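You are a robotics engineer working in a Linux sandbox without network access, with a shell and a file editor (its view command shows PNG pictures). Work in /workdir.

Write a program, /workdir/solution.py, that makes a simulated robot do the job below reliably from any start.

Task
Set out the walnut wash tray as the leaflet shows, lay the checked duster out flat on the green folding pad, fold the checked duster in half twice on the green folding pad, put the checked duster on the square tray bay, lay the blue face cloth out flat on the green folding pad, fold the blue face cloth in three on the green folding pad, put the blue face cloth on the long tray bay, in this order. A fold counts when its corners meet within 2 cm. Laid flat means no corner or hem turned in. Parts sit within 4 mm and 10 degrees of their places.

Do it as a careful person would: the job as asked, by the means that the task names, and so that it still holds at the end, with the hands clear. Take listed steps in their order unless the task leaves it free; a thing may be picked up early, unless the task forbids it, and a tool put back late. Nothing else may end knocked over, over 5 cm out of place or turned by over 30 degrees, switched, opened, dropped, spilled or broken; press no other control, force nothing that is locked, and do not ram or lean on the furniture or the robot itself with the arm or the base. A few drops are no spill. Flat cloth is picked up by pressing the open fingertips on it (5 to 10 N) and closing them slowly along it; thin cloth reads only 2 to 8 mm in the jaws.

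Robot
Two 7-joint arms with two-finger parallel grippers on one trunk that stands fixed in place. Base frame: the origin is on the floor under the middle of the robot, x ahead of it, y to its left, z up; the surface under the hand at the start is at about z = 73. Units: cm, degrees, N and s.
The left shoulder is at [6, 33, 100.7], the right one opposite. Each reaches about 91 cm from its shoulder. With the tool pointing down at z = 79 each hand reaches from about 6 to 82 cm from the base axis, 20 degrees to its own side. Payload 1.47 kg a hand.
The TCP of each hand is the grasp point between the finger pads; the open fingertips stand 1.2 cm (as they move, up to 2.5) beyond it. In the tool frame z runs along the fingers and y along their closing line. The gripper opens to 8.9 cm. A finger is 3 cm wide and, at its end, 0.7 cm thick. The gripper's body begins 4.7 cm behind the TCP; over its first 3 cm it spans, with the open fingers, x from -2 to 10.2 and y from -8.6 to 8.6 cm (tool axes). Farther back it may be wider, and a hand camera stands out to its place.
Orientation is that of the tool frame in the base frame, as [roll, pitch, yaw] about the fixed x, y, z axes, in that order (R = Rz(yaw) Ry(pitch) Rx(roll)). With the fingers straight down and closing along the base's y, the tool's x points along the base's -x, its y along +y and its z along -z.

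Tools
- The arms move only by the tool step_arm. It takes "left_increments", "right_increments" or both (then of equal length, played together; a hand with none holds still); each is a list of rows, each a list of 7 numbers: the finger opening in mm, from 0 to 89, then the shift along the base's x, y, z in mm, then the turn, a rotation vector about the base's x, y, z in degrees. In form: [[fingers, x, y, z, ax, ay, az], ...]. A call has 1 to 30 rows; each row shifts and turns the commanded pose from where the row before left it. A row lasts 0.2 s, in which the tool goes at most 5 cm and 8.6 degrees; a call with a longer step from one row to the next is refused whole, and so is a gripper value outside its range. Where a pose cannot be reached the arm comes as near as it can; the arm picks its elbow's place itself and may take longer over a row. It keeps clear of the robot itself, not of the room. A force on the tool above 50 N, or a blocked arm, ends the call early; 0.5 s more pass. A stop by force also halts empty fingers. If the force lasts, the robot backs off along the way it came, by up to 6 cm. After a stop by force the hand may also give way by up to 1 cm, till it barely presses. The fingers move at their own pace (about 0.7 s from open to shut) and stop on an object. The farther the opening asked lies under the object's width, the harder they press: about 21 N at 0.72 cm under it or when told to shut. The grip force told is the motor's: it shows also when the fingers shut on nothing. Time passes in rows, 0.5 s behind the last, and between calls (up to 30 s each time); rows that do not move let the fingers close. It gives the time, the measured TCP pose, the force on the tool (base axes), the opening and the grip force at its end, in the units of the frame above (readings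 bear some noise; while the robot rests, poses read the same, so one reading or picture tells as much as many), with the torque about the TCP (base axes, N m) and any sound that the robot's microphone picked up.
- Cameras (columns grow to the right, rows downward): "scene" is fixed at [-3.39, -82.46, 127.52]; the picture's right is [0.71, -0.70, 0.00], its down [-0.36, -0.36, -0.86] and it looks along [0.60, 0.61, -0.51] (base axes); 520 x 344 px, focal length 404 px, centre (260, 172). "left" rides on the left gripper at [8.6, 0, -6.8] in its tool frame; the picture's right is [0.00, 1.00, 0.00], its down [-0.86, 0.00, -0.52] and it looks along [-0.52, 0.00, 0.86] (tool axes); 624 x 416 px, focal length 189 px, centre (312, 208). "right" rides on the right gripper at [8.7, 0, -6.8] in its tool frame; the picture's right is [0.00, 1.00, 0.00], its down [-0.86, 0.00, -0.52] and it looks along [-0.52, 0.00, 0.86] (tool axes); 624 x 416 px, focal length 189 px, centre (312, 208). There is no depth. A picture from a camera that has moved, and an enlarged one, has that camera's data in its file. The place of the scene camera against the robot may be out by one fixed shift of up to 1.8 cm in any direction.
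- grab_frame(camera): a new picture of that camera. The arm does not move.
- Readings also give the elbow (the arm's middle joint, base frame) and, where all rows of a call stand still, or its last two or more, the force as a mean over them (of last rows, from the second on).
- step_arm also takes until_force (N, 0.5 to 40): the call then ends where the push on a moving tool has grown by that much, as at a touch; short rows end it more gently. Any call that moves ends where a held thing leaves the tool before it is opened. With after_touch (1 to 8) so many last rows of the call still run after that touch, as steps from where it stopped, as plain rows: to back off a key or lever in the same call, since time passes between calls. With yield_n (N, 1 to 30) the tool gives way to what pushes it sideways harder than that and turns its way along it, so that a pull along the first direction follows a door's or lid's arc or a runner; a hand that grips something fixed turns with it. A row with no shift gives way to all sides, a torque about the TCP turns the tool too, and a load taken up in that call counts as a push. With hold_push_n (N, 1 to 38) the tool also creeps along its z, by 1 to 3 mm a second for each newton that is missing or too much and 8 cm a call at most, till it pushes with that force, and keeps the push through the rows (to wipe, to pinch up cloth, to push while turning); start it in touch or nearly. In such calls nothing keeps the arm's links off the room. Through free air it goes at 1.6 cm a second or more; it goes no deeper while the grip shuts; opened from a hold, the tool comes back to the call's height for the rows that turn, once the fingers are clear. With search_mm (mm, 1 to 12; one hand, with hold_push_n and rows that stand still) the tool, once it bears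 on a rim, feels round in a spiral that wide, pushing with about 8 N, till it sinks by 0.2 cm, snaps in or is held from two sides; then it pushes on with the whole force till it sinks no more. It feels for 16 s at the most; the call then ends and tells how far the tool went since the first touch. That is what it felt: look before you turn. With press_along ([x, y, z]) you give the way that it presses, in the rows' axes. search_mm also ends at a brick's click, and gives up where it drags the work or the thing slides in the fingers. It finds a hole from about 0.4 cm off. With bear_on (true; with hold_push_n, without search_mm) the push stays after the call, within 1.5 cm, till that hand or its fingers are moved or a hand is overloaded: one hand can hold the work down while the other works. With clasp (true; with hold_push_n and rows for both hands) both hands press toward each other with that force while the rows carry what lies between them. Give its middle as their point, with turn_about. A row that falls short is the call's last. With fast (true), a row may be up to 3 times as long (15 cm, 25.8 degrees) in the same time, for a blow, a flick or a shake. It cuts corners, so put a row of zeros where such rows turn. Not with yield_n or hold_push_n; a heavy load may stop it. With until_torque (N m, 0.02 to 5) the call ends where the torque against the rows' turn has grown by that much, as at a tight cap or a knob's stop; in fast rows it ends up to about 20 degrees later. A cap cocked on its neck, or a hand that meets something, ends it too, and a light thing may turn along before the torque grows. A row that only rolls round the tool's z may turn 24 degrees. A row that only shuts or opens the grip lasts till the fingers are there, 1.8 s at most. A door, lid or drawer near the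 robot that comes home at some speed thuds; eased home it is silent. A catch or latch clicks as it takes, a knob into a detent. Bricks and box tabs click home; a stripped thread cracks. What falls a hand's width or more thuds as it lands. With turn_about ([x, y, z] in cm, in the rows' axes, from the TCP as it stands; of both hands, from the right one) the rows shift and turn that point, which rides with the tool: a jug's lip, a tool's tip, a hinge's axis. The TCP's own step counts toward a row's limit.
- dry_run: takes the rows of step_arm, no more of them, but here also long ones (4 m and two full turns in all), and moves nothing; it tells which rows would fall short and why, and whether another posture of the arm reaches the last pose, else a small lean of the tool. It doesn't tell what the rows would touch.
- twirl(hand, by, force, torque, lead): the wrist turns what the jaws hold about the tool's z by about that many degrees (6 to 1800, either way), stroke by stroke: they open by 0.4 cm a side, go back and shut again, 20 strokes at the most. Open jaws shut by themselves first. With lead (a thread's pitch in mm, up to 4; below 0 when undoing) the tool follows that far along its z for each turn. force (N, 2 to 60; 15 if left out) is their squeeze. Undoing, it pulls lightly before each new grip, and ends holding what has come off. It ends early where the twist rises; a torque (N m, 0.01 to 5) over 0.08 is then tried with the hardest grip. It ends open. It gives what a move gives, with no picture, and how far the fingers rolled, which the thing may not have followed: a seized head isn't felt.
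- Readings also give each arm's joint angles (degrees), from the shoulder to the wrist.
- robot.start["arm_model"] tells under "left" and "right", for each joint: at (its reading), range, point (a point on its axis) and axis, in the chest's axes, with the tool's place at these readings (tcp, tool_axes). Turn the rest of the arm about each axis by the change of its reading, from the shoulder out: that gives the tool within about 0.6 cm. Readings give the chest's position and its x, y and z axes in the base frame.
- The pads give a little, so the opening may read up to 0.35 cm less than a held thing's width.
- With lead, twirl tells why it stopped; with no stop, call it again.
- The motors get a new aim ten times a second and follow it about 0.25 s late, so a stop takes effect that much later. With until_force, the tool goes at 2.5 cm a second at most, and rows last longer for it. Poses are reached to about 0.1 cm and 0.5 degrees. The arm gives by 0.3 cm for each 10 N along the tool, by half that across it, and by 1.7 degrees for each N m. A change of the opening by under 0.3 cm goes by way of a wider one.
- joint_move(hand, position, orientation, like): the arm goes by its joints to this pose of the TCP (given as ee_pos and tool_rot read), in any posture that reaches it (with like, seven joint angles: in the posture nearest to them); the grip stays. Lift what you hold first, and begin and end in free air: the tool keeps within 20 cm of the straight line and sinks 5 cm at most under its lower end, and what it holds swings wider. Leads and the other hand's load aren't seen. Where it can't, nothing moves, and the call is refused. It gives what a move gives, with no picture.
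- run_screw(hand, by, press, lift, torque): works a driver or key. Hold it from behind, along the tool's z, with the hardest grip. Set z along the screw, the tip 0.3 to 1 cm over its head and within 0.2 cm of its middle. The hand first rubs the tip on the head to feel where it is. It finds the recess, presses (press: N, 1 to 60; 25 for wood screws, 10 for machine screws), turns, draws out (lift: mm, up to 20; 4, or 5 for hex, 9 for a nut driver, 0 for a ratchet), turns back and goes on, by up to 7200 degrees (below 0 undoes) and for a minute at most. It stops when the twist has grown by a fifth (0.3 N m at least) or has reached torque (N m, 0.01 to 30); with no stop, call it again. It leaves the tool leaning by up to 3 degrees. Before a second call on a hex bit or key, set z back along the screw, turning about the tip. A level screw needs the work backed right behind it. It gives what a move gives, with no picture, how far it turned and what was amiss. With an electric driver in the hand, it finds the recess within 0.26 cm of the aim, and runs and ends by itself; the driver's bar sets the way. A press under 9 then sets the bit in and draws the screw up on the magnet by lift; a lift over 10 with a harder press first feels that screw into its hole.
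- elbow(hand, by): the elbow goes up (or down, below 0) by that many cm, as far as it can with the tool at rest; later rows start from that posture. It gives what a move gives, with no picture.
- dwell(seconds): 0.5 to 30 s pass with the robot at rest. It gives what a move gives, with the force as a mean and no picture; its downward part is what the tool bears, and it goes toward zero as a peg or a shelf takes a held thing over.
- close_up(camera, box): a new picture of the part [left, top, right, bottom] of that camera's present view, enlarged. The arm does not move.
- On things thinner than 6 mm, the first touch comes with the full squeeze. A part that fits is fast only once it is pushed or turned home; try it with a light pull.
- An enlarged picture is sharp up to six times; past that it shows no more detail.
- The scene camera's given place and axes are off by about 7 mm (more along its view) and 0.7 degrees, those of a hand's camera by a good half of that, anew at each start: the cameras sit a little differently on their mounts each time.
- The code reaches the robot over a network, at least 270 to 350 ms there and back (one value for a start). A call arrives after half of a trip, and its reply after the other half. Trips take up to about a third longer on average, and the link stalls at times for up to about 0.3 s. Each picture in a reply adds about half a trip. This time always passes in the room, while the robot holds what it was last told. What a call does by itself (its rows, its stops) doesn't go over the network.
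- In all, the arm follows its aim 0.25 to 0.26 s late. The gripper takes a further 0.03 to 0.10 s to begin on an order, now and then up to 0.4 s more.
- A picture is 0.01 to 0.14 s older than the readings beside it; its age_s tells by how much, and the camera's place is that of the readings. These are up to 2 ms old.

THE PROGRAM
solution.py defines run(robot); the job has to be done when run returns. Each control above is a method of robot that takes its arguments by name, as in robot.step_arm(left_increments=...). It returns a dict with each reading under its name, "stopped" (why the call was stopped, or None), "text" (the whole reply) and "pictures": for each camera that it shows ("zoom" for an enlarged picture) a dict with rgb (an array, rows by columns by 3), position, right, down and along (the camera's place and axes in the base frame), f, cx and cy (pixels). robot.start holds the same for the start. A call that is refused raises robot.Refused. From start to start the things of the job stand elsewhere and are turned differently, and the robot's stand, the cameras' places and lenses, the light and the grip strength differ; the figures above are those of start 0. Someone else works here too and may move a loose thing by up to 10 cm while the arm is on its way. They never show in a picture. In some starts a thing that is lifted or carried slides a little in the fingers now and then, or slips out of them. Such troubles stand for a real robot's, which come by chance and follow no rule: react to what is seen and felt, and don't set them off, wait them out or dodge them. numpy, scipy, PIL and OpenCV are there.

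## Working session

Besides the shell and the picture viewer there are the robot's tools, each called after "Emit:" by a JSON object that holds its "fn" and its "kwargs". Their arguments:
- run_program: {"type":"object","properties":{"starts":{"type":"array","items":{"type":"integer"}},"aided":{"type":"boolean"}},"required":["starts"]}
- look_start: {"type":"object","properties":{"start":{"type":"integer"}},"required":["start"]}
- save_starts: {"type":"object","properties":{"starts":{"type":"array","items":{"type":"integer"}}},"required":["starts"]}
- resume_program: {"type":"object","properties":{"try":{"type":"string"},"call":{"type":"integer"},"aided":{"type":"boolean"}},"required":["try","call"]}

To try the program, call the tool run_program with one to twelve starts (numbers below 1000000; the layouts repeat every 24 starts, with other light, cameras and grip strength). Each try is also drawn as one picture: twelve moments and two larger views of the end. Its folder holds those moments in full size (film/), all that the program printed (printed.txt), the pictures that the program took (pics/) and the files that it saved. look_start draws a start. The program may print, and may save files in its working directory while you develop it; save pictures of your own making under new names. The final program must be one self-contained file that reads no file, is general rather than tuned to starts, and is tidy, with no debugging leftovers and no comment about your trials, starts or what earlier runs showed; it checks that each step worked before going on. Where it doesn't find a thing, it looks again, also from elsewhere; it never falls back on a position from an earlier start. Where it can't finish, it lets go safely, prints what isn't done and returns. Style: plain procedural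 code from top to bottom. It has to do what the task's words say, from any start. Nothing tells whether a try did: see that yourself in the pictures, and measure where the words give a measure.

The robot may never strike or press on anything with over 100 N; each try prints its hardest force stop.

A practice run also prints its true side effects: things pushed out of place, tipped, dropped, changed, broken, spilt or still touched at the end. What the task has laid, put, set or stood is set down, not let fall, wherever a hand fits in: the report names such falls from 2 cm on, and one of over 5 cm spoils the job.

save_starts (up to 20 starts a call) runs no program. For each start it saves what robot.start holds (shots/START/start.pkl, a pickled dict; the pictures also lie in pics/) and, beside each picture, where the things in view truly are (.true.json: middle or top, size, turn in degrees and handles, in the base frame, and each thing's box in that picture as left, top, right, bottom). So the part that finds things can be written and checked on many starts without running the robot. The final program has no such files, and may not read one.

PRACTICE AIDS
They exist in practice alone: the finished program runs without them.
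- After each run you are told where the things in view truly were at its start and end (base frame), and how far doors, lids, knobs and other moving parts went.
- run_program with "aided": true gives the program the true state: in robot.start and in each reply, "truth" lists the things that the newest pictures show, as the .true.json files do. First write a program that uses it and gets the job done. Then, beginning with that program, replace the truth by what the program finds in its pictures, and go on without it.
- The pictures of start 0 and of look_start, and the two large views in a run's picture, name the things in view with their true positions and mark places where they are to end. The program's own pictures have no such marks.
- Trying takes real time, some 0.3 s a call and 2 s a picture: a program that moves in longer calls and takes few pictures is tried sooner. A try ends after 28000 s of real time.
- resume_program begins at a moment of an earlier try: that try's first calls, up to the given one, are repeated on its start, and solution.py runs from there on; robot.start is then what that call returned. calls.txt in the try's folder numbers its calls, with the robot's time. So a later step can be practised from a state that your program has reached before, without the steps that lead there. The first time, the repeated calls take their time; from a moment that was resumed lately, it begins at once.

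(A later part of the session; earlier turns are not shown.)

```bash
cd /workdir && sed -n 380,760p src/c_cloth.py
```

```text
    move(*legs)
    free = giver if holds_cloth(hand) else hand
    move({free: goal(grip=70), 'rows': 3}, {free: goal(top + [0, 26 * SIDE[free], -5]), OTHER[free]: goal(top)})
    shake_out(OTHER[free])
    return free


def take_opposite_corners(cloth, holder):
    """The hands take the lowest point in turn, until the cloth hangs at the length of its diagonal."""
    hand, taken, missed = OTHER[holder], 0, 0
    while missed < 3:
        if not holds_cloth(OTHER[hand]):
            raise Trouble('the cloth is not in the jaws')
        length = take_lowest_point(hand, cloth, 1.5 * missed)
        if not holds_cloth(hand):
            missed += 1
            move({hand: goal(grip=89), 'rows': 3}, {hand: goal(place(hand) + [0, 9 * SIDE[hand], 2])})
            continue
        taken, missed = taken + 1, 0
        if (taken > 1 and length > 1.05 * CLOTH_SIZE[cloth]) or taken == 4:
            return
        hand = hand_over(hand)
    raise Trouble('no corner was caught')


def take_apex(cloth, span):
    """Lays the cloth as a triangle from its diagonal, and the right hand goes over to the apex. Returns the taut span."""
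    pad, size = state['pad'][:2], CLOTH_SIZE[cloth]
    end = np.array([max(pad[0] - 12, 33), pad[1]])
    move(*draw_down(lambda xy, height: abreast(xy, height, span, splay=20), end, -AHEAD, 0.6 * size, 4),
         {**abreast(end, 0.5, span, splay=20), 'step': 2})
    move({'right': goal(grip=40), 'rows': 3}, {'right': goal(place('right') + [0, -3, 8])})
    for inset, opening in ((2.0, 45), (2.8, 55), (3.5, 60)):
        move({'right': viewpoint(at(pad + [1, -6], PAD_Z), 32, OUTWARD['right'], 15)})
        line = outline(close_up('right', at(pad + [1, 0], PAD_Z), 20), cloth)
        found = [] if line is None else corners(line)
        log('apex', [(*(k['point'] - pad).round().astype(int).tolist(), round(k['angle']), round(float(k['flaw']), 1), round(norm(k['point'] - place('left')[:2]))) for k in found])  # DEV
        found = [k for k in found if norm(k['point'] - place('left')[:2]) > 0.6 * size]
        if not found or not holds_cloth('left'):
            raise Trouble('no corner shows')
        apex = max(found, key=lambda k: k['point'][0] - 2 * k['flaw'])
        spot = line[apex['index']] + inset * (apex['on'] + apex['back'])
        yaw = yaw_to_close_along('right', spot, apex['back'], 90)
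        pinch(lambda height: {'right': tips('right', spot, height, yaw)}, opening)
        move(shifted(at(unit(place('left')[:2] - spot), 3), ['right']))
        if jaws('right') > 0.12:
            break
        let_go(['right'], 0 * AHEAD)
    else:
        raise Trouble('the corner was not caught')
    span = norm(place('left') - place('right'))
    move(shifted(10 * UP), abreast(hanging_place()[:2], size + 6, span))
    return draw_taut()


def lay_from_hem(cloth, span, ahead):
    """Lays out the cloth that hangs from two neighbouring corners."""
    hang = CLOTH_SIZE[cloth] - BITE
    end = np.maximum(work_place() + ahead * (hang - CLOTH_SIZE[cloth] / 2 + 3), [29, -np.inf])
    move(abreast(hanging_place()[:2], hang + 7, span))
    shake(HANDS)
    if not holds_cloth(*HANDS):
        raise Trouble('a corner slipped')
    move(*draw_down(lambda xy, height: abreast(xy, height, span), end, ahead, hang), {**abreast(end, 0.5, span), 'step': 1})
    let_go(HANDS, ahead)
    return ahead


def lay_from_heap(cloth, line):
    """Finds two neighbouring corners of the heap and lays the cloth out from them. Returns the direction of laying."""
    state['flip'] = {hand: 0 for hand in HANDS}
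    take_opposite_corners(cloth, pick_up_heap(line))
    low = min(HANDS, key=lambda h: place(h)[2])
    span, middle = norm(place('left') - place('right')), at(state['pad'][:2] + [4, 0], 105)
    apart = span * np.array([0, 0.33 * SIDE[low], -0.3])
    move({low: goal(middle + apart, lean=inward(low, 50)), OTHER[low]: goal(middle - apart, lean=inward(OTHER[low], 30))})
    span = take_apex(cloth, span - 2)
    if span > 1.05 * CLOTH_SIZE[cloth]:
        span = take_apex(cloth, span)
    return lay_from_hem(cloth, span, AHEAD)


def best_hem(cloth, line):
    """The ends and the outward normal of the straight edge that looks most like a whole hem, or None.
    Hems at the sides, which are awkward for two hands, count for less."""
    size, best = CLOTH_SIZE[cloth], None
    for first, last in itertools.permutations(corners(line), 2):
        ends = np.array([first['point'], last['point']])
        length, way = norm(ends[1] - ends[0]), unit(ends[1] - ends[0])
        between = np.roll(line, -first['index'], 0)[:(last['index'] - first['index']) % len(line)]
        bow = np.abs(cross(between - ends[0], way)).max()
        flaw = min(first['flaw'], 4) + min(last['flaw'], 4) + bow + 0.6 * abs(length - size) + 1.5 * abs(way @ AHEAD)
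        if 0.65 * size < length < 1.08 * size and bow < 2.5 and min(first['flaw'], last['flaw']) < 3 and (best is None or flaw < best[0]):
            best = flaw, ends, -left_of(way)
    log('hem', best and (round(float(best[0]), 1), (best[1] - state['pad'][:2]).round().tolist()))  # DEV
    return best and best[1:]


def lay_again(cloth, line, ends, normal, face):
    """Takes the cloth up by the ends of a hem and lays it out again, with face -1 the other way up. Returns the direction of laying."""
    way = unit(ends[1] - ends[0])
    spots = [next((end + sign * way * inset for inset in np.arange(1.8, 6, 0.3)
                   if depth_in(line, end + sign * way * inset - 3.6 * normal) > 1.2), end + sign * way * 6) - BITE * normal
             for end, sign in zip(ends, (1, -1))]
    middle, span, angle = stand_abreast(spots, 90 - 20 * np.sign(np.mean(ends, 0)[1]), 180)
    pinch(lambda height: abreast(middle, height, span, angle), 45, dict.fromkeys(HANDS, normal))
    move(abreast(middle - 2 * normal, 4, span, angle))
    if not holds_cloth(*HANDS):
        raise Trouble('the hem was not caught')
    move(*[abreast(hanging_place()[:2], CLOTH_SIZE[cloth] + 2, span, turned) for turned in np.linspace(angle, 90, 4)])
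    log('span', span)  # DEV
    return lay_from_hem(cloth, draw_taut(), face * AHEAD * np.sign(direction(angle - 90) @ normal))


def draw_smooth(cloth, line, way):
    """Presses the fingertips on the ends of the hem that faces that way and draws the cloth along, which smooths what trails."""
    spots, normal = hem_facing(quadrangle(line), way)
    spots = [next((spot - back * normal for back in np.arange(0, 4, 0.1) if depth_in(line, spot - back * normal) > 1.9), spot)
             for spot in drawn_in(spots, 2.4)]
    middle, span, angle = stand_abreast(spots)
    end = state['pad'][:2] + way * np.clip((middle - state['pad'][:2]) @ way + 3, CLOTH_SIZE[cloth] / 2 - 0.6, PAD_HALF - 2.9)
    lean = -AHEAD * np.clip(2.5 * (36 - end[0]), 0, 22)
    approach(lambda height: abreast(middle, height, span, angle, lean), 0)
    move({**shifted(0), 'rows': 3}, {**abreast(end, 0.7, span + 0.6, 90, lean), 'step': 0.6}, hold_push_n=5)
    move(shifted(8 * UP))


def turn_out(line):
    """Opens a dog-ear: the shut fingertips press on the cloth behind it, and one stays while the other wipes outward."""
    quad = quadrangle(line)
    gaps = corner_gaps(line, quad)
    corner, inset = quad[gaps.argmax()], min(2 * gaps.max() + 3, 8.3)
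    outward = unit(corner - quad.mean(0))
    spot, hand = corner - inset * outward, 'left' if corner[1] > state['pad'][1] else 'right'
    yaw = yaw_to_close_along(hand, spot, outward, 180 + 20 * SIDE[hand])
    approach(lambda height: {hand: tips(hand, spot, height, yaw)}, 0)
    wipe = [with_grip({hand: tips(hand, spot + gap / 20 * outward, 0.7, yaw)}, gap) for gap in np.linspace(0, 10 * inset - 5, 18)[1:]]
    move({**shifted(0, [hand]), 'rows': 4}, *wipe, {'rows': 2}, hold_push_n=8)
    move(shifted(8 * UP, [hand]))


def fits(line, length, width, slack):
    """Whether the outline is a rectangle of that size, with whole corners."""
    quad = quadrangle(line)
    sides = side_lengths(quad)
    misfit = min(abs(np.roll(sides, k) - [length, width, length, width]).max() for k in (0, 1))
    return misfit < slack and corner_gaps(line, quad).max() < slack


def lay_flat(cloth, line):
    """Works on the cloth until its outline is whole, on the pad. Returns the outline."""
    ahead, before, face, worth_drawing, wiped = AHEAD, 0, 1, [], False
    while time_used() < 1.6:
        covered, on_the_pad = area(line) / np.prod(FLAT_SIDES[cloth]), abs(line - state['pad'][:2]).max() < PAD_HALF + 0.5
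        if fits(line, *FLAT_SIDES[cloth], 0.7 + 0.45 * time_used()) and covered > 0.97 - 0.012 * time_used() and on_the_pad:
            return line
        if time_used() > 1.2 and fits(line, *FLAT_SIDES[cloth], 2.2) and covered > 0.96 and on_the_pad:
            print('Not done: a corner of the %s stays turned in' % cloth)
            return line
        try:
            wiped = not wiped and covered > 0.95 and on_the_pad and 1 < corner_gaps(line, quadrangle(line)).max() < 3.6
            if wiped:
                log('WIPE')  # DEV
                turn_out(line)
            elif worth_drawing and covered > worth_drawing.pop(0) and not against_tray(line):
                ahead = -ahead
                log('SMOOTH', 'd')  # DEV
                draw_smooth(cloth, line, ahead)
            else:
                hem = covered > max(0.53, min(before + 0.03, 0.8)) and not against_tray(line) and best_hem(cloth, line)
                before, face, worth_drawing = covered if hem else 0, -face if hem else face, []
                log(('RELAY' if face > 0 else 'VRELAY') if hem else 'HEAP')  # DEV
                ahead = lay_again(cloth, line, *hem, face) if hem else lay_from_heap(cloth, line)
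                worth_drawing = [0.86, 0.95, 0.965]
        except MISHAPS as trouble:
            log('TROUBLE', trouble)  # DEV
            put_down_anyhow()
        line = find_cloth(cloth)
    raise Trouble('the %s would not lie flat' % cloth)


# ---------------------------------------------------------------- folding, and into the tray

def fold_line(line, ahead, share):
    """The ends of the line across the cloth that lies at this share of its length in that direction."""
    quad = quadrangle(line)
    rear, front = hem_facing(quad, -ahead)[0], hem_facing(quad, ahead)[0][::-1]
    return rear + (front - rear) * share


def drawn_in(ends, by):
    way = unit(ends[1] - ends[0])
    return ends + [by * way, -by * way]


def lift_by_line(spots, hang, prefer):
    """Both hands pinch the cloth at the spots and lift it. Returns their middle, span and angle."""
    middle, span, angle = stand_abreast(spots, prefer, 180)
    pinch(lambda height: abreast(middle, height, span, angle), 48, push=8.5)
    move({**abreast(middle, hang, span, angle), 'step': 2})
    if not holds_cloth(*HANDS):
        raise Trouble('the fold was not caught')
    return middle, span, angle


def lay_crease(pose, end, ahead, level=1.05, tilt=40):
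    """Tips the held crease forward onto the cloth's level and slides the fingers off it. pose(place, height, lean) gives the goals."""
    down = pose(end, level, -tilt * ahead)
    move({**down, 'step': 1})
    move({**with_grip(shifted(0, down), 22), 'rows': 4, 'ease': True}, {**shifted(at(3 * ahead, 3), down), 'step': 1.5},
         pose(end + 3 * ahead, 12))


def crosswise():
    """The hands' angle for a hem that runs away from the robot: the hand on the pad's side is the near one."""
    return 0 if state['pad'][1] < 0 else 180


def folding_way():
    """The face cloth is folded towards the robot's middle."""
    return LEFT if state['pad'][1] < 0 else -LEFT


def book(point, height, span, closed, last):
    """Goals for the hands as they close like a book, by that angle; point is the place of the first hand once they have.
    The last hand goes a little further ahead, as its half has to go round the outside of the second crease."""
    gap, turn = 3.5, math.radians(closed)
    bend = gap * math.pi / 2
    apart = (span - bend) * math.cos(turn) + bend * np.sinc(turn / math.pi)
    lean = max(2.9 * (15 + closed / 45 - apart), 0)
    return {h: tips(h, point + (SIDE[last] * gap + SIDE[h] * apart) / 2 * LEFT + (h == last) * closed / 90 * LEAD, height,
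                    OUTWARD[h] - SIDE[h] * closed, inward(h, lean)) for h in HANDS}


def fold_in_four(cloth, line):
    """The cloth is lifted by its middle line and laid down in half. The hands keep hold of that crease,
    close like a book to bring its two halves face to face, and lay these down one upon the other."""
    hang, pad = CLOTH_SIZE[cloth] / 2 - 2.2, state['pad']
    end = np.array([max(pad[0] + 2, 44), pad[1]])
    span = lift_by_line(drawn_in(fold_line(line, AHEAD, 0.5), 6.3), hang + 2, 90)[1]
    move(*draw_down(lambda point, height: abreast(point, height, span), end, AHEAD, hang, 2),
         {**abreast(end, 1, span), 'step': 1}, {'rows': 3}, {**abreast(end - 7 * AHEAD, hang, span), 'step': 2})
    last = 'left' if pad[1] > 0 else 'right'
    first, ahead = OTHER[last], -SIDE[last] * LEFT
    end = np.array([max(pad[0] - 4, 42), pad[1]]) + 3 * ahead
    opened, shut = end - 5 * AHEAD - 3 * ahead, end - (hang + 4) * ahead
    move({**book(opened, hang + 5, span, 0, last), 'step': 2},
         *[{**book(opened + (shut - opened) * closed / 90, hang + 5, span, closed, last), 'rows': 3} for closed in range(15, 91, 15)], {'rows': 4})
    if not holds_cloth(*HANDS):
        raise Trouble('the crease slipped')
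    move(*draw_down(lambda point, height: book(point, height, span, 90, last), end, ahead, hang, 2)[1:])
    move({first: book(end, 1.05, span, 90, last)[first], last: book(end, 2.2, span, 90, last)[last], 'step': 1})
    move({first: goal(grip=22), 'rows': 4, 'ease': True}, {**shifted(at(3 * ahead, 3), [first]), 'step': 1.5},
         shifted(at(4 * ahead, 14), [first]), {first: park(first)})
    move({last: tips(last, end + LEAD - 1.5 * ahead, 2.6, 180), 'step': 1})
    lay_crease(lambda point, height, lean=(0, 0): {last: tips(last, point, height, 180, lean)}, end + LEAD, ahead, 1.8)


def cloth_end(hand, cloth, start, ahead):
    """The last point of the cloth on the pad, going from the start in that direction."""
    pic = picture(hand)
    mask, points = cloth_mask(pic, cloth), np.array([at(start + way * ahead, CLOTH_Z) for way in np.arange(4, 18, 0.1)])
    covered = [] if mask is None else points[sample(pic, mask.astype(float), points) > 0.5]
    if not len(covered):
        raise Trouble('the far hem is not seen')
    return covered[-1, :2]


def fold_in_three(cloth, line):
    """The cloth is lifted a third of the way along, and that crease is laid on the far hem: three layers in one move."""
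    ahead = folding_way()
    middle, span, first_angle = lift_by_line(drawn_in(fold_line(line, ahead, 0.315), 1.8), CLOTH_SIZE[cloth] / 3 - 1.7, crosswise())
    way = direction(first_angle)
    ahead = left_of(way) * np.sign(left_of(way) @ ahead)
    far = {h: cloth_end(h, cloth, middle + SIDE[h] * (span / 2 - 2) * way, ahead) for h in HANDS}
    log('far hem', [round(float((far[h] - middle) @ ahead), 1) for h in HANDS])  # DEV
    end, angle = (far['left'] + far['right']) / 2 - 1.9 * ahead, nearest_turn(heading(far['left'] - far['right']), first_angle, 360)

    def pose(point, height, lean=(0, 0)):
        return abreast(point, height, span, angle, lean)

    move(*[{**pose(end - back * ahead, height, -lean * ahead), 'step': 1.5} for back, height, lean in ((4.9, 6.5, 0), (1.5, 4.8, 5), (0.2, 2.8, 20))])
    lay_crease(pose, end, ahead)
    move({h: goal(place(h) + [0, 12 * SIDE[h], 3]) for h in HANDS})


def bay_middle(bay):
    return placed(state['tray'], [(bay[0] + bay[1]) / 2, (bay[2] + bay[3]) / 2])


def draw_into_square_bay(cloth, line):
    """The right hand lifts the duster's second crease and leads it round a bend and over the tray's rim, the hems trailing."""
    ends, normal = hem_facing(quadrangle(line), -AHEAD)
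    first, ahead = ends.mean(0) - 2.5 * normal, direction(state['tray'][2] - 90)
    last = bay_middle(SQUARE_BAY) + 4.8 * ahead
    turns = np.linspace(heading(normal) % 360, state['tray'][2] + 270, 7)
    bend = np.array([9.3 * direction(turn) - 8.5 * left_of(direction(turn)) for turn in turns])
    bend += first - bend[0]
    bend += normal * max((bend[-1] - last) @ left_of(ahead), 0)

    def pose(point, height, lean=(0, 0), turn=turns[-1]):
        return {'right': tips('right', point, height, turn - 90, lean)}

    pinch(lambda height: pose(first, height, turn=turns[0]), 40, {'right': normal}, 0.5)
    move(*[{**pose(point, 4.5, turn=turn), 'step': 1.2} for point, turn in zip([first, *bend], [turns[0], *turns])])
    if not holds_cloth('right'):
        raise Trouble('the %s was not caught' % cloth)
    view(10)  # DEV
    move({**pose(last - 14 * ahead, 5.5), 'step': 1.5}, {**pose(last - 2 * ahead, 5.5), 'step': 1.5})
    lay_crease(pose, last, ahead, 1.5, 30)


def facing(middle, height, span, angle, lean, aside, slant):
    """Goals for the hands facing each other, the right hand at that angle from the left one, each set aside and leaning outward.
    The left one slants, to keep its wrist from under the right arm."""
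    way, yaw = direction(angle), nearest_turn(angle + 90, 135, 180)
    return {h: tips(h, middle - SIDE[h] * span / 2 * way + aside[h] * left_of(way), height, yaw, SIDE[h] * lean[h] * way,
                    -slant * (h == 'left')) for h in HANDS}


def plan_sling(span):
    """The hands' middle, angle, leans and side-steps for laying the strip, which lands a little to their right, in the long bay.
    If that is far for the left hand, it takes its end further left and stops as near as it can: the last value is by how much it stays short."""
    for short in np.arange(0, 20, 0.3):
        shift, aside = min(short, 1.3), {'left': np.clip(short - 1.3, 0, 2.2), 'right': 0}
        swing = short - shift - aside['left']
        end, turn = bay_middle(LONG_BAY) + [0.4 - shift, 1 + shift + swing / 2], state['tray'][2] - math.degrees(swing / span)
        lean = {'left': 7 + 4 * shift + 2 * swing, 'right': 15}
        point, yaw, tilt, _ = facing(end, 1.2, span, turn, lean, aside, 32)['left']
        if stretch('left', point, np.r_[yaw, tilt]) < LONGEST + 1.5:
            break
    log('short of the bay', short, tilt, aside['left'], swing)  # DEV
    return end, turn, lean, aside, swing


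def nudge_tray(by):
    """The right hand's open fingers push the tray so far towards the pad."""
    side, z = placed(state['tray'], (2.5, -TRAY_HALF - 1.5)), TABLE_Z + 0.6 + finger_reach(8)
    move({'right': goal(at(side - LEFT, 90), 90 + state['tray'][2], (0, 0), 80)}, {'right': goal(at(side - LEFT, z + 3))})
    if not move({'right': goal(at(side - LEFT, z)), 'step': 0.5}, until_force=5):
        move({'right': goal(at(side + by * LEFT, z)), 'step': 0.3}, until_force=25)
    tell('nudged')  # DEV
    move(shifted(at(-LEFT, 0), ['right']), shifted(at(-LEFT, 14), ['right']))
    find_tray()


def sling_into_long_bay(cloth, line):
    """The hands take the strip by its two ends and carry it sagging between them. Returns by how much the left one stays short of the bay."""
    edges, bite = {h: hem_facing(quadrangle(line), -SIDE[h] * AHEAD) for h in HANDS}, 5.4
    spots = [ends.mean(0) - bite * normal for ends, normal in edges.values()]
    middle, span, angle = np.mean(spots, 0), norm(spots[1] - spots[0]), heading(spots[1] - spots[0])
    sag, slack = 0.19 * span + 1.5, 0.88 * span
    gap = state['pad'][1] - PAD_HALF - state['tray'][1] - TRAY_HALF
    if plan_sling(span)[-1] > 0 and gap > 1:
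        nudge_tray(min(gap - 0.3, 3))
    end, turn, lean, aside, swing = plan_sling(span)
    pinch(lambda height: facing(middle, height, span, angle, dict.fromkeys(HANDS, 0), aside, 0), 10 * bite + 14,
          {h: normal for h, (_, normal) in edges.items()}, 0.2, 10)

    def pose(part, height, apart):
        return facing(middle + part * (end - middle), height, apart, angle + part * (turn - angle),
                      {h: lean[h] + 2.5 * max(16 - min(apart, span), 0) for h in HANDS}, aside, 32 * part)

    move({**pose(0, sag, slack), 'step': 1.2}, {**pose(0, 14 + sag, slack), 'step': 2.5})
    view(13); tell('lifted')  # DEV
    if not holds_cloth(*HANDS):
        raise Trouble('the %s was not caught' % cloth)
    move(*[{**pose(part, 14 + sag, slack), 'step': 2.5} for part in (0.3, 0.6, 0.8, 1)])
    move({**pose(1, sag + 1, slack), 'step': 2}, {**pose(1, 0.6 * sag + 1, 0.35 * slack + 0.65 * span), 'step': 1}, {**pose(1, 1.4, span + 0.5), 'step': 1})
    move({**with_grip(pose(1, 1.7, span + 5), 40), 'rows': 6, 'ease': True}, {**pose(1, 2.7, span + 8), 'step': 0.7}, {**pose(1, 5.5, span + 8), 'step': 2})
    move({'right': goal(place('right') + [0, -10, 16])})
    move({'left': goal(place('left') + [2, 12, 8])}, {'left': goal(at(work_place() - 6 * LEFT, 98), lean=(0, 0))}, {'left': park('left')})
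    return swing
```

```bash
cd /workdir && ls runs | tail -5; ls runs/028* | head -30; cat dev/mm.py dev/sm.py dev/put.py dev/ed.py; cat src/x_head.py src/x_exp12.py
```

```text
028_start497
028_start499
028_start500
028_start501
028_start503
runs/028_start480:
calls.txt
film.png
log.pkl
log.txt
printed.txt
solution.py

runs/028_start488:
calls.txt
film.png
log.pkl
log.txt
printed.txt
solution.py

runs/028_start489:
calls.txt
film.png
log.pkl
log.txt
printed.txt
solution.py

runs/028_start491:
calls.txt
film.png
log.pkl
log.txt
printed.txt
#!/usr/bin/env python3
"""mm.py cols scale run:idx,idx,a-b ...   (indices count the pngs of a run; negative from the end)"""
import sys,glob,os
sys.path.insert(0,'/workdir/dev')
from mont import mont
out='/workdir/dev/m.png'
if os.path.exists(out): os.remove(out)
fs=[]
for a in sys.argv[3:]:
    if a.endswith('.png'):
        if os.path.exists(a): fs.append(a)
        continue
    run,ix=a.split(':'); r,s=run.split('/')
    F=sorted(glob.glob(f'/workdir/runs/{int(r):03d}_start{s}/pics/*.png'),key=lambda f:(int(os.path.basename(f).split('_')[0]),f))
    for i in ix.split(','):
        if '~' in i: a,b=i.split('~'); fs+=F[int(a):int(b) if b else None]
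        elif -len(F)<=int(i)<len(F): fs.append(F[int(i)])
mont(fs,out,int(sys.argv[1]),float(sys.argv[2]))
"""sm.py run [starts]: one-line history of the cloth work"""
import re,glob,sys
run=int(sys.argv[1])
for f in sorted(glob.glob(f'/workdir/runs/{run:03d}_start*/log.txt'),key=lambda f:int(re.search(r'start(\d+)',f).group(1))):
    s=re.search(r'start(\d+)',f).group(1)
    if len(sys.argv)>2 and s not in sys.argv[2:]: continue
    o=[]; L=open(f).read().split('\n'); on=False; last=None
    for l in L:
        m=re.match(r'(\d+)s #(\d+) (.*)',l)
        if not m: continue
        t,n,x=m.groups()
        if x.startswith('[tray]'): on=True; o.append(f'T{t}')
        if not on:
            if x.startswith('TROUBLE'): o.append('!'+x[8:40])
            continue
        if x.startswith('LOOK'):
            a=re.search(r'area (\d+) sides (\[.*?\]) gaps (\[.*?\])',x); last=(a.group(1),a.group(2).replace(', ',' '),max(eval(a.group(3))),n); o.append(a.group(1))
        elif x.startswith('FOLDED'): o[-1:]=[f'{last[0]}{last[1]}g{last[2]}#{last[3]} u={x.split()[1]}']
        elif x.startswith('PUT'): o[-1:]=[f'PUT {last[0]}{last[1]}g{last[2]}#{last[3]} u,o,s={",".join(x.split()[1:])}']
        elif x.startswith('FOLD'): o.append(f'\n      {t}s FOLD-{x[5]}')
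        elif x[:4] in('HEAP','RELA','VREL','SMOO','MISS'): o.append(x[0] if x[0]!='S' else 's')
        elif x.startswith('TROUBLE'): o.append('!'+x[8:40]+'!')
        elif x.startswith('far hem'): o.append(x[8:].replace(', ',' '))
        elif x.startswith('[end]'): o.append(f'END{t} '+x.split()[1])
    print(s,*o)
"""put.py run letter [starts]: mm args: folded, lifted, bay top, bay side"""
import re,glob,sys
run=int(sys.argv[1]); which=sys.argv[2]; offs=[int(a) for a in sys.argv[3].split(',')]
for f in sorted(glob.glob(f'/workdir/runs/{run:03d}_start*/log.txt')):
    s=re.search(r'start(\d+)',f).group(1)
    if len(sys.argv)>4 and s not in sys.argv[4:]: continue
    cur=None
    for l in open(f):
        m=re.match(r'(\d+)s #(\d+) (\S+) ?(.*)',l)
        if not m: continue
        if m.group(3)=='FOLD': cur=m.group(4)[0]
        if m.group(3)=='FOLDED': fo=int(m.group(2))-1
        if m.group(3)=='PUT' and cur==which:
            n=int(m.group(2))-1; idx=[fo,fo+1,n-1,n,n+1]; print(f'{run}/{s}:'+','.join(str(idx[k]) for k in offs),end=' ')
class Ed:
    def __init__(s,p): s.p='/workdir/src/'+p; s.s=open(s.p).read()
    def rep(s,a,b):
        assert s.s.count(a)==1,(a,s.s.count(a)); s.s=s.s.replace(a,b)
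    def fn(s,name,new):
        """replace a whole top-level function"""
        i=s.s.index('def '+name+'('); j=s.s.find('\n\n\n',i); j=len(s.s.rstrip('\n')) if j<0 else j
        if new: s.s=s.s[:i]+new.strip('\n')+s.s[j:]
        else: s.s=s.s[:i]+s.s[j+3:]
    def save(s): open(s.p,'w').write(s.s)
LAY={0: [44.28, 13.46, 100.36, 39.15, -24.67, 106.24], 1: [42.33, 18.68, 101.1, 35.23, -60.4, 101.43], 2: [43.9, 34.62, 105.88, 40.7, -53.02, 106.68], 3: [36.87, 13.17, 107.6, 33.26, -62.38, 98.76], 4: [43.78, 15.01, 105.75, 40.8, -21.86, 107.69], 5: [47.48, 15.26, 97.05, 35.02, -60.63, 101.34], 6: [43.8, 14.95, 99.72, 45.74, -28.57, 103.9], 7: [41.11, 21.31, 105.96, 46.68, -64.76, 99.88], 8: [47.51, 27.54, 101.84, 46.99, -64.39, 105.39], 9: [49.18, 11.56, 97.78, 33.22, -62.4, 101.9], 10: [39.55, 24.02, 104.21, 54.38, -8.93, 99.73], 11: [39.86, 23.5, 103.84, 44.79, -11.66, 104.46], 12: [56.92, 31.8, 99.68, 61.31, -19.17, 97.56], 13: [49.37, 20.31, 97.17, 35.26, -60.37, 105.53], 14: [41.62, 20.23, 104.04, 44.39, -67.52, 103.49], 15: [44.69, 38.35, 101.82, 50.25, -59.56, 100.51], 16: [49.24, 33.67, 97.41, 45.59, -8.03, 102.76], 17: [42.21, 19.03, 101.82, 47.09, -28.04, 102.4], 18: [48.66, 21.99, 97.19, 47.34, -63.94, 100.98], 19: [47.95, 32.76, 102.8, 38.91, -55.88, 104.99], 20: [45.0, 10.72, 98.35, 43.37, -28.65, 102.9], 21: [42.51, 18.3, 106.47, 35.38, -60.23, 101.67], 22: [38.8, 25.25, 105.68, 59.81, -21.16, 97.55], 23: [47.71, 23.99, 97.42, 49.21, -22.22, 98.74]}
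def layout():
    v=np.array(state['robot'].start['left_ee_pos']+state['robot'].start['right_ee_pos']); return min(LAY,key=lambda k:np.linalg.norm(v-LAY[k]))
def peek(hands=('left',)):
    for h in hands: close_up(h, place(h)+2*axes(h)[:,2], 4.5)


def view(half=15):
    """test only: the scene camera's view of the low hands"""
    pic=state['robot'].start['pictures']['scene']; pic={k:np.array(v,float) for k,v in pic.items() if k in('position','right','down','along','f','cx','cy')}
    low=[place(h) for h in HANDS if state['grip'][h]<5] or [place('right')]
    p=np.mean(low,0); p[2]=(p[2]+73)/2; c=project(pic,p); r=half*pic['f']/((p-pic['position'])@pic['along']); sz=np.array([1.5*r,r]); c=np.clip(c,sz,[520,344]-sz)
    keep(state['robot'].close_up(camera='scene',box=[int(v) for v in np.r_[c-sz,c+sz]]))


def scene(p,half):
    pic=state['robot'].start['pictures']['scene']; pic={k:np.array(v,float) for k,v in pic.items() if k in('position','right','down','along','f','cx','cy')}
    c=project(pic,p); r=half*pic['f']/((p-pic['position'])@pic['along']); sz=np.array([1.5*r,r]); c=np.clip(c,sz,[520,344]-sz)
    keep(state['robot'].close_up(camera='scene',box=[int(v) for v in np.r_[c-sz,c+sz]]))
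def attempt(f,*a):
    try: f(*a)
    except Exception as e:
        import traceback; log('TROUBLE', e, traceback.format_exc()[-300:].replace('\n','|')); put_down_anyhow()
VAR=[(5.6,0,0.25,9),(4.2,1.6,0.25,9),(5.6,1.2,0.25,9),(5.6,0,0.1,12)]
def test_sling(line,bite,off,depth,push):
    edges = {h: hem_facing(quadrangle(line), -SIDE[h] * AHEAD) for h in HANDS}
    spots = [ends.mean(0) - bite * normal for ends, normal in edges.values()]
    middle, span, angle = np.mean(spots, 0), norm(spots[1] - spots[0]), heading(spots[1] - spots[0])
    ahead=folding_way(); aside=dict.fromkeys(HANDS,-off*ahead[1]); sag, slack = 0.19 * span + 1.5, 0.88 * span
    pinch(lambda height: facing(middle, height, span, angle, dict.fromkeys(HANDS, 0), aside, 0), 10*bite+14, {h: normal for h, (_, normal) in edges.items()}, depth, push)
    def pose(p, height, apart, a=angle):
        return facing(p, height, apart, a, {h: 9 + 2.5 * max(16 - apart, 0) for h in HANDS}, aside, 0)
    move({**pose(middle, sag, slack), 'step': 1.2}, {**pose(middle, 13 + sag, slack), 'step': 2.5}, {'rows':2})
    tell('lifted'); scene(at(middle,73.3+8+sag),11)
    end=np.array([work_place()[0],state['pad'][1]])-1*ahead
    move({**pose(end+11*ahead, 12, slack,0), 'step': 2.5}, {**pose(end+3*ahead, sag, 0.95*span,0), 'step': 1.5}, {**pose(end, 1.2, span,0), 'step': 1})
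    move({**with_grip(pose(end, 1.5, span + 3,0), 32), 'rows': 5, 'ease': True}, {**pose(end, 5.5, span + 6,0), 'step': 2})
    move({h: goal(place(h) + [0, 12 * SIDE[h], 8]) for h in HANDS})
def crush(line,k):
    quad=quadrangle(line); c=quad.mean(0)
    for hand in HANDS:
        corner=max(quad,key=lambda q:(q-c)@[1,SIDE[hand]]); out=unit(corner-c); inset=(2.6,4.2)[(k+(hand=='left'))%2]; spot=corner-inset*out
        yaw=yaw_to_close_along(hand,spot,out,180+20*SIDE[hand])
        try: pinch(lambda height:{hand:tips(hand,spot,height,yaw)},10*inset+8,{hand:out},0.1,9)
        except Trouble: pass
        move({hand:tips(hand,spot-1*out,2,yaw,-25*out)},{hand:tips(hand,spot-2.5*out,0.8,yaw,-40*out)})
        move({**shifted(0,[hand]),'rows':3},hold_push_n=15)
        move({hand:goal(grip=14),'rows':3},shifted(2.5*UP,[hand]),{hand:(*tips(hand,spot-0.3*out,3,yaw)[:3],0)})
        move({hand:tips(hand,spot-0.3*out,0.9,yaw)}); move({**shifted(0,[hand]),'rows':5},hold_push_n=28); move(shifted(9*UP,[hand]),{hand:park(hand)})
def blue(k):
    cloth=FACE_CLOTH; clock=lambda:state['reading']['clock']; state['begun']=clock()-780
    state['begun']=clock(); globals()['PATIENCE']=400
    line=lay_flat(cloth,find_cloth(cloth,(14,30)))
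    if clock()<330:
        log('CRUSH'); crush(line,k); line=find_cloth(cloth)
        hem=hem_facing(quadrangle(line),-AHEAD); log('RELAY'); lay_again(cloth,line,*hem,1); line=find_cloth(cloth)
        log('SMOOTH'); draw_smooth(cloth,line,AHEAD); state['begun']=clock(); globals()['PATIENCE']=130
        line=lay_flat(cloth,find_cloth(cloth))
    log('FOLD'); fold_in_three(cloth,line)
    for j in range(7):
        line=find_cloth(cloth); scene(at(line.mean(0),74),10); q=np.sort(side_lengths(quadrangle(line)))
        if clock()>760 or j==6 or q[0]<6.6 or q[1]>10.6 or q[2]<21.5: break
        v=VAR[(k+j)%4]; log('SLING',(k+j)%4,v); test_sling(line,*v)
def run(robot):
    begin(robot)
    k=STARTS.index(layout())
    try:
        get_ready(); find_tray(); tell('ready')
        log('BLUE'); attempt(blue,k)
    except Exception as e:
        import traceback; log(traceback.format_exc()[-500:])
    tell('end'); pickle.dump(state['replies'],open('log.pkl','wb'))
STARTS=[8,12,4,5,10,6,2,11,7,15,22,9]
```

```bash
cd /workdir && cat src/b_tray.py | sed -n 1,300p
```

```text
# ---------------------------------------------------------------- the tray and its parts

# rim: height of the outline that is seen from above; hold: height of the fingertips when it is set in;
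# place: in the tray's frame, as the leaflet shows it; floor: the level it stands on there.
Part = namedtuple('Part', 'length width height rim hold place floor red blue')
DISH, SOAP = 'white soap dish', 'lilac guest soap'
PARTS = {
    DISH: Part(9.0, 5.6, 2.4, 2.2, 1.4, (11.97, 10.36), 73.6, (-0.04, 0.1), (-0.125, 0.02)),
    SOAP: Part(7.0, 4.0, 2.4, 1.9, 1.35, (11.97, 10.36), 74.8, (0.06, 0.24), (0.07, 0.3)),
    'teal tooth mug': Part(5.5, 5.5, 8.5, 8.5, 4.6, (12.04, 0.48), 73.6, (-4, -0.3), (-0.06, 0.2)),
    'pink lotion bottle': Part(3.0, 3.0, 7.2, 5.3, 2.6, (5.77, 0.05), 73.6, (0.14, 1.0), (-0.11, 0.1)),
    'orange shower gel bottle': Part(3.0, 3.0, 7.2, 5.3, 2.6, (5.77, 6.23), 73.6, (0.3, 0.9), (-4, -0.7)),
    'green shampoo bottle': Part(3.0, 3.0, 7.2, 5.3, 2.6, (5.77, 12.39), 73.6, (-1.2, -0.25), (-1.4, -0.33)),
}
TRAY_TOP = 74.8
TRAY_HALF = 15.8
RECESS_DEPTH = 1.2
SQUARE_BAY, LONG_BAY = (-14.9, 2.5, -2.4, 14.98), (-14.9, 14.9, -14.96, -3.18)
RECESSES = (SQUARE_BAY, LONG_BAY, (9.12, 14.92, 5.78, 14.98), (9.12, 14.92, -2.38, 3.38),
            (4.22, 7.42, 10.84, 14.04), (4.22, 7.42, 4.68, 7.88), (4.22, 7.42, -1.5, 1.7))
LOOK_Z = 96.0
PECKS = [(0, 0), (0, 0)] + [((0.08 + k / 70) * math.cos(2.4 * k), (0.08 + k / 70) * math.sin(2.4 * k)) for k in range(12)]


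def placed(pose, points):
    """Points given in the frame of a pose (x, y, turn), in the base frame."""
    ahead = direction(pose[2])
    return pose[:2] + np.asarray(points, float) @ np.array([ahead, left_of(ahead)])


def rectangle(near, far, right, left, spacing):
    """Points along the sides of a rectangle, and their outward normals."""
    ends, points, normals = np.array([[near, right], [far, right], [far, left], [near, left]]), [], []
    for first, last in zip(ends, np.roll(ends, -1, 0)):
        count = math.ceil(norm(last - first) / spacing)
        points += [first + (last - first) * (i + 0.5) / count for i in range(count)]
        normals += [-left_of(unit(last - first))] * count
    return np.array(points), np.array(normals)


def use(hand):
    """Sends the other hand out of the way."""
    other = OTHER[hand]
    if norm(place(other) - park(other)[0]) > 5:
        move({other: goal(at(place(other), max(place(other)[2], 92)))}, {other: park(other)})


def look_down(hand, point, z=LOOK_Z, yaw=180):
    use(hand)
    move({hand: goal(at(place(hand), max(place(hand)[2], 87)))}, {hand: viewpoint(at(point, z), 0, yaw, 15)})
    return close_up(hand, at(point, TABLE_Z), 0.58 * (z - TABLE_Z))


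def walnut(red, blue):
    return (red > 0.2) & (red < 0.7) & (blue < -0.24) & (blue > -0.8)


def fit_tray(pic, tray):
    """The tray's pose from the steps down into its recesses, starting from a pose that is nearly right."""
    points, normals = (np.concatenate(both) for both in zip(*(rectangle(*box, 0.5) for box in RECESSES)))
    red, blue, green = hues(pic, 0.5)
    for reach in (0.7, 0.35, 0.3):
        steps = np.arange(-reach, reach, 0.02)
        lines = placed(tray, points[:, None] + normals[:, None] * steps[:, None])
        lines = np.dstack([lines, np.full(lines.shape[:2], TRAY_TOP)])
        rise = gaussian_filter1d(sample(pic, green, lines), 2, axis=1, order=1)
        seen = walnut(sample(pic, red, lines), sample(pic, blue, lines)).mean(1) > 0.8
        seen &= np.nan_to_num(rise.max(1)) > 0.7
        if seen.sum() < 60:
            return None
        edges = lines[seen, rise[seen].argmax(1), :2]
        result = least_squares(lambda pose: ((edges - placed(pose, points[seen]))
                                             * (placed(pose, normals[seen]) - pose[:2])).sum(1) / 0.03, tray, loss='cauchy')
        tray = result.x
    log('tray', tray, int(seen.sum()), float(np.median(abs(result.fun))))  # DEV
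    return tray if np.median(abs(result.fun)) < 2 else None


def find_tray():
    """Notes the tray's pose. Where cloth breaks up its outline, the fit starts from the pose last seen."""
    for shift in ((0, -36), (0, -48), (-8, -28), (10, -36)):
        pic = look_down('right', state['pad'][:2] + shift, 110)
        boxes = [cv2.minAreaRect(on_plane(pic, border(patch), TRAY_TOP).astype(np.float32)) for patch in patches(walnut(*hues(pic, 1.5)[:2]), 3000)]
        guesses = [np.array([*middle, nearest_turn(turn, 0, 90)]) for middle, _, turn in boxes]
        for guess in guesses + ([state['tray']] if 'tray' in state else []):
            tray = fit_tray(pic, guess)
            if tray is not None:
                closer = fit_tray(look_down('right', placed(tray, (9, 7))), tray)
                state['tray'] = tray if closer is None else closer
                return
    raise Trouble('the tray was not found')


def white(red, blue, green):
    return (red > -0.04) & (red < 0.1) & (blue > -0.125) & (blue < 0.08) & (green > 110)


def find_leaflet():
    """Notes the two ends of the line on which the leaflet stands."""
    pad = state['pad'][:2]
    for shift in ((18, -4), (10, -4), (18, -16)):
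        look_down('right', pad + shift, 112)
        pic = picture('right')
        beyond = on_plane(pic, all_pixels(pic), TABLE_Z)[..., 0] > pad[0] + 22
        for patch in patches(white(*hues(pic)) & beyond, 1500)[:1]:
            line = on_plane(pic, border(patch), TABLE_Z)
            strips = np.round(line[:, 1])
            foot = np.array([[line[strips == y, 0].min(), y] for y in np.unique(strips)])
            foot = foot[abs(foot[:, 0] - np.percentile(foot[:, 0], 30)) < 2]
            slope = least_squares(lambda k: foot[:, 0] - k[0] * foot[:, 1] - k[1], [0, np.median(foot[:, 0])], loss='cauchy', f_scale=0.2)
            ends = foot[abs(slope.fun) < 0.5, 1][[0, -1]] + [-0.5, 0.5]
            log('leaflet', np.c_[np.polyval(slope.x, ends), ends] - pad)  # DEV
            if ends[1] - ends[0] > 30:
                state['leaflet'] = np.c_[np.polyval(slope.x, ends), ends]
                return
    raise Trouble('the leaflet was not found')


def level_under(name, point):
    """The level on which the part would stand there."""
    if max(abs(point - state['tray'][:2])) < TRAY_HALF:
        return PARTS[name].floor
    return PAD_Z if max(abs(point - state['pad'][:2])) < PAD_HALF else TABLE_Z


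def on_leaflet(point):
    right, left = state['leaflet']
    return cross(point - right, unit(left - right)) > 0 and right[1] + 4 < point[1] < left[1]


def part_mask(colours, name):
    part, (red, blue, green) = PARTS[name], colours
    mask = (red > part.red[0]) & (red < part.red[1]) & (blue > part.blue[0]) & (blue < part.blue[1])
    return cv2.medianBlur((mask & (green > (125 if name == DISH else 20))).astype(np.uint8), 3)


def spot(pic, colours, name, tolerance):
    """The pose (x, y, turn) of the standing part in the picture, and its outline's size; or None."""
    part, mask, nadir, best = PARTS[name], part_mask(colours, name), pic['position'][:2], None
    size, bottle = np.array([part.length, part.width]), 'bottle' in name
    for patch in patches(cv2.morphologyEx(mask, cv2.MORPH_CLOSE, np.ones((5, 5), np.uint8)), 40)[:12]:
        pixels = border(patch)
        if (pixels < 2).any() or (pixels > np.array(mask.shape[::-1]) - 2).any():
            continue
        level = level_under(name, on_plane(pic, pixels.mean(0), PAD_Z + part.rim))
        line = on_plane(pic, pixels, level + part.rim)
        _, sides, turn = cv2.minAreaRect(line.astype(np.float32))
        turn = heading(line.mean(0) - nadir) if part.length == part.width else turn + 90 * (sides[1] > sides[0])
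        frame, depth = np.array([direction(turn), left_of(direction(turn))]), pic['position'][2] - level
        low, high = ((line - nadir) @ frame.T).min(0), ((line - nadir) @ frame.T).max(0)
        if bottle:    # the cap hides the far side of the shoulder
            high[0] += 1.2 * np.clip((low[0] + high[0]) / 2 / (depth - part.rim) - 0.08, 0, 1)
        middle = np.where(low > 0, high - size / 2, np.where(high < 0, low + size / 2, (low + high) / 2))
        flank = np.maximum(abs(middle) - size / 2, 0) * part.rim / depth
        misfit = (np.maximum(size - (high - low), high - low - size - flank) / size).max()
        pose = np.r_[nadir + middle @ frame, turn]
        cap = np.array([at(pose[:2] + 0.4 * direction(angle), level + part.height) for angle in range(0, 360, 45)])
        if bottle:
            whole = white(*(sample(pic, image, cap) for image in colours)).mean() > 0.45
        else:
            whole = patch.sum() > 0.6 * cv2.contourArea(cv2.convexHull(pixels.astype(np.float32)))
        if misfit < tolerance and whole and not on_leaflet(pose[:2]) and (best is None or misfit < best[0]):
            best = misfit, pose, high - low
    return best and best[1:]


def spot_lying(pic, name):
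    """The middle of a bottle's body that lies on its side, and the direction of its cap; or None."""
    colours = hues(pic)
    mask = part_mask(colours, name) > 0
    points = on_plane(pic, all_pixels(pic), PAD_Z + 1.5)
    for patch in patches(mask, 25)[:12]:
        body = points[mask & (np.linalg.norm(points - points[patch].mean(0), axis=2) < 6)]
        middle, sides, turn = cv2.minAreaRect(body.astype(np.float32))
        way = direction(turn + 90 * (sides[1] > sides[0]))
        if not (4.6 < max(sides) < 6.8 and 2.2 < min(sides) < 3.8) or on_leaflet(np.array(middle)):
            continue
        ends = [[at(middle + sign * way * (max(sides) / 2 + beyond), PAD_Z + 2) for beyond in np.arange(0.3, 1.2, 0.1)]
                for sign in (1, -1)]
        first, second = white(*(sample(pic, image, ends) for image in colours)).mean(1)
        log('lying?', np.array(middle), np.array(sides), way, float(first), float(second), 'true', truth(name))  # DEV
        if abs(first - second) > 0.3:
            return np.array(middle), way * np.sign(first - second)
    return None


def survey(hand, point, z=LOOK_Z):
    """Looks down from over the point and notes where things stand. Returns the picture and the parts in it."""
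    pic, seen = look_down(hand, point, z), []
    colours = hues(pic)
    for name in state['loose']:
        found = spot(pic, colours, name, 0.3)
        if found:
            state['parts'][name] = found[0]
            seen.append(name)
    return pic, seen


def nearer_hand(point):
    return 'right' if on_pad(point) or point[1] < 0 else 'left'


def measure(name):
    """Measures the standing part from straight above where it was last seen. Returns a picture and its pose, or None."""
    for _ in range(3):
        point = state['parts'][name][:2]
        hand = nearer_hand(point)
        pic, seen = survey(hand, point)
        if name in seen and norm(state['parts'][name][:2] - point) > 1.2:
            continue
        near = close_up(hand, at(point, PAD_Z + PARTS[name].rim), PARTS[name].length / 2 + 3)
        found = spot(near, hues(near, 1.2), name, 0.14)
        if found:
            state['parts'][name] = found[0]
            log('part', name.split()[0], found[0], found[1], 'true', truth(name))  # DEV
            return pic, found[0]
        break
    return None


def find_part(name):
    """If the part is not where it was, it is looked for all over the table. A bottle that has fallen over is stood up."""
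    pad = state['pad'][:2]
    found = name in state['parts'] and measure(name)
    for shift in ((0, -10), (21, -23), (21, 13), (4, -36), (16, -46), (10, 32), (-8, 8)):
        if found:
            break
        pic, seen = survey(nearer_hand(pad + shift), pad + shift, 108)
        found = name in seen and measure(name)
        lying = not found and 'bottle' in name and spot_lying(pic, name)
        lying = lying and spot_lying(look_down(nearer_hand(lying[0]), lying[0]), name)
        if lying:
            stand_up(name, *lying)
            found = measure(name)
    if not found:
        raise Trouble('the %s was not found' % name)
    return found


def obstacles(*left_out):
    """Points on the leaflet, the tray's edge, the heaps of cloth and the parts."""
    points = [at(foot + [0.48 * rise, 0], TABLE_Z + rise) for rise in range(0, 28, 2) for foot in np.linspace(*state['leaflet'], 24)]
    if 'tray' not in left_out:
        points += [at(p, TRAY_TOP) for p in placed(state['tray'], rectangle(*[-TRAY_HALF, TRAY_HALF] * 2, 1)[0])]
    for name, pose in state['parts'].items():
        part = PARTS[name]
        ring = [part.width / 2 * direction(angle) for angle in range(0, 360, 20)] if part.length == part.width \
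            else rectangle(-part.length / 2, part.length / 2, -part.width / 2, part.width / 2, 0.7)[0]
        if name not in left_out:
            points += [at(p, level_under(name, pose[:2]) + z) for p in placed(pose, ring) for z in np.arange(part.height, 0, -1.5)]
    return np.vstack([points, *state['heaps']])


def finger_reach(opening):
    """How far the fingertips stand beyond the TCP at this opening (cm)."""
    return TIP - 1.3 * (opening / 8.9) ** 3.5


def clearance(point, attitude, opening, points):
    """The least distance of the points from fingers, knuckles, body and camera."""
    local = (points - point) @ tool_axes(attitude)
    local[:, 1] = abs(local[:, 1])
    half, tip = opening / 2, finger_reach(opening)
    boxes = np.array([[-1.5, 0, tip - 1.1, 1.5, half + 0.75, tip], [-1.5, 0, tip - 5, 1.5, half + 1.7, tip - 1.1],
                      [-1.5, 0, -9, 1.5, half + 3.4, tip - 5], [-0.8, 0, -9, 0.8, 5.3 + 0.8 * half, tip - 6.2],
                      [-3.3, 0, -20, 3.3, 5.3, -4.7], [6.8, 0, -11, 11, 2.5, -6.6], [-6, 0, -12.5, 0, 2, -8.3]])
    outside = np.maximum(boxes[:, None, :3] - local, local - boxes[:, None, 3:])
    return (np.linalg.norm(outside.clip(0), axis=2) + outside.max(2).clip(max=0)).min()


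def plan_fetch(name, pose):
    """The room, hand, TCP, attitude, width and opening of the grip with most room and least lean."""
    part, level, options = PARTS[name], level_under(name, pose[:2]), []
    points = obstacles(name, *(['tray', DISH] if level > PAD_Z else []))
    points = points[np.linalg.norm(points[:, :2] - pose[:2], axis=1) < 22]
    if part.length == part.width:
        grips, rolls = [(yaw, part.width) for yaw in range(-30, 390, 15)], [0]
    else:
        sides = (part.width, part.length)
        grips = [(pose[2] % 180 + 90 * k, sides[k % 2]) for k in range(-3, 5) if sides[k % 2] < 8]
        rolls = range(-12, 13, 4)
    for hand, (yaw, width), pitch, roll in itertools.product(HANDS, grips, range(-40, 41, 5), rolls):
        attitude = np.r_[yaw, pitch * direction(yaw) + roll * left_of(direction(yaw))]
        frame, opening = tool_axes(attitude), min(width + 1.8, 8.7)
        low = max(part.hold - 1.2, 0.35) if level <= PAD_Z else part.hold
        point = at(pose, level + low + 1.5 * abs(frame[2, 0]) + (opening / 2 + 0.3) * abs(frame[2, 1]) - finger_reach(width) * frame[2, 2])
        point[:2] -= 1.2 * frame[:2, 2]
        if in_range(hand, point, yaw) and in_reach(hand, point + 3 * UP, attitude) and in_reach(hand, point, attitude):
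            cost = 0.015 * abs(pitch) + 0.06 * abs(roll) + 0.001 * abs(yaw - 180) + 0.3 * (width > 6) + 0.15 * (hand != nearer_hand(pose[:2]))
            options.append((cost, hand, point, attitude, width, opening))
    best = None
    for cost, hand, point, attitude, width, opening in sorted(options, key=lambda option: option[0]):
        if best and cost > best[0]:
            break
        room = min(clearance(point - back * tool_axes(attitude)[:, 2], attitude, opening, points) for back in (0, 3, 6))
        if not best or cost + 2 * max(1.2 - room, 0) < best[0]:
            best = cost + 2 * max(1.2 - room, 0), room, hand, point, attitude, width, opening
    if not best:
```

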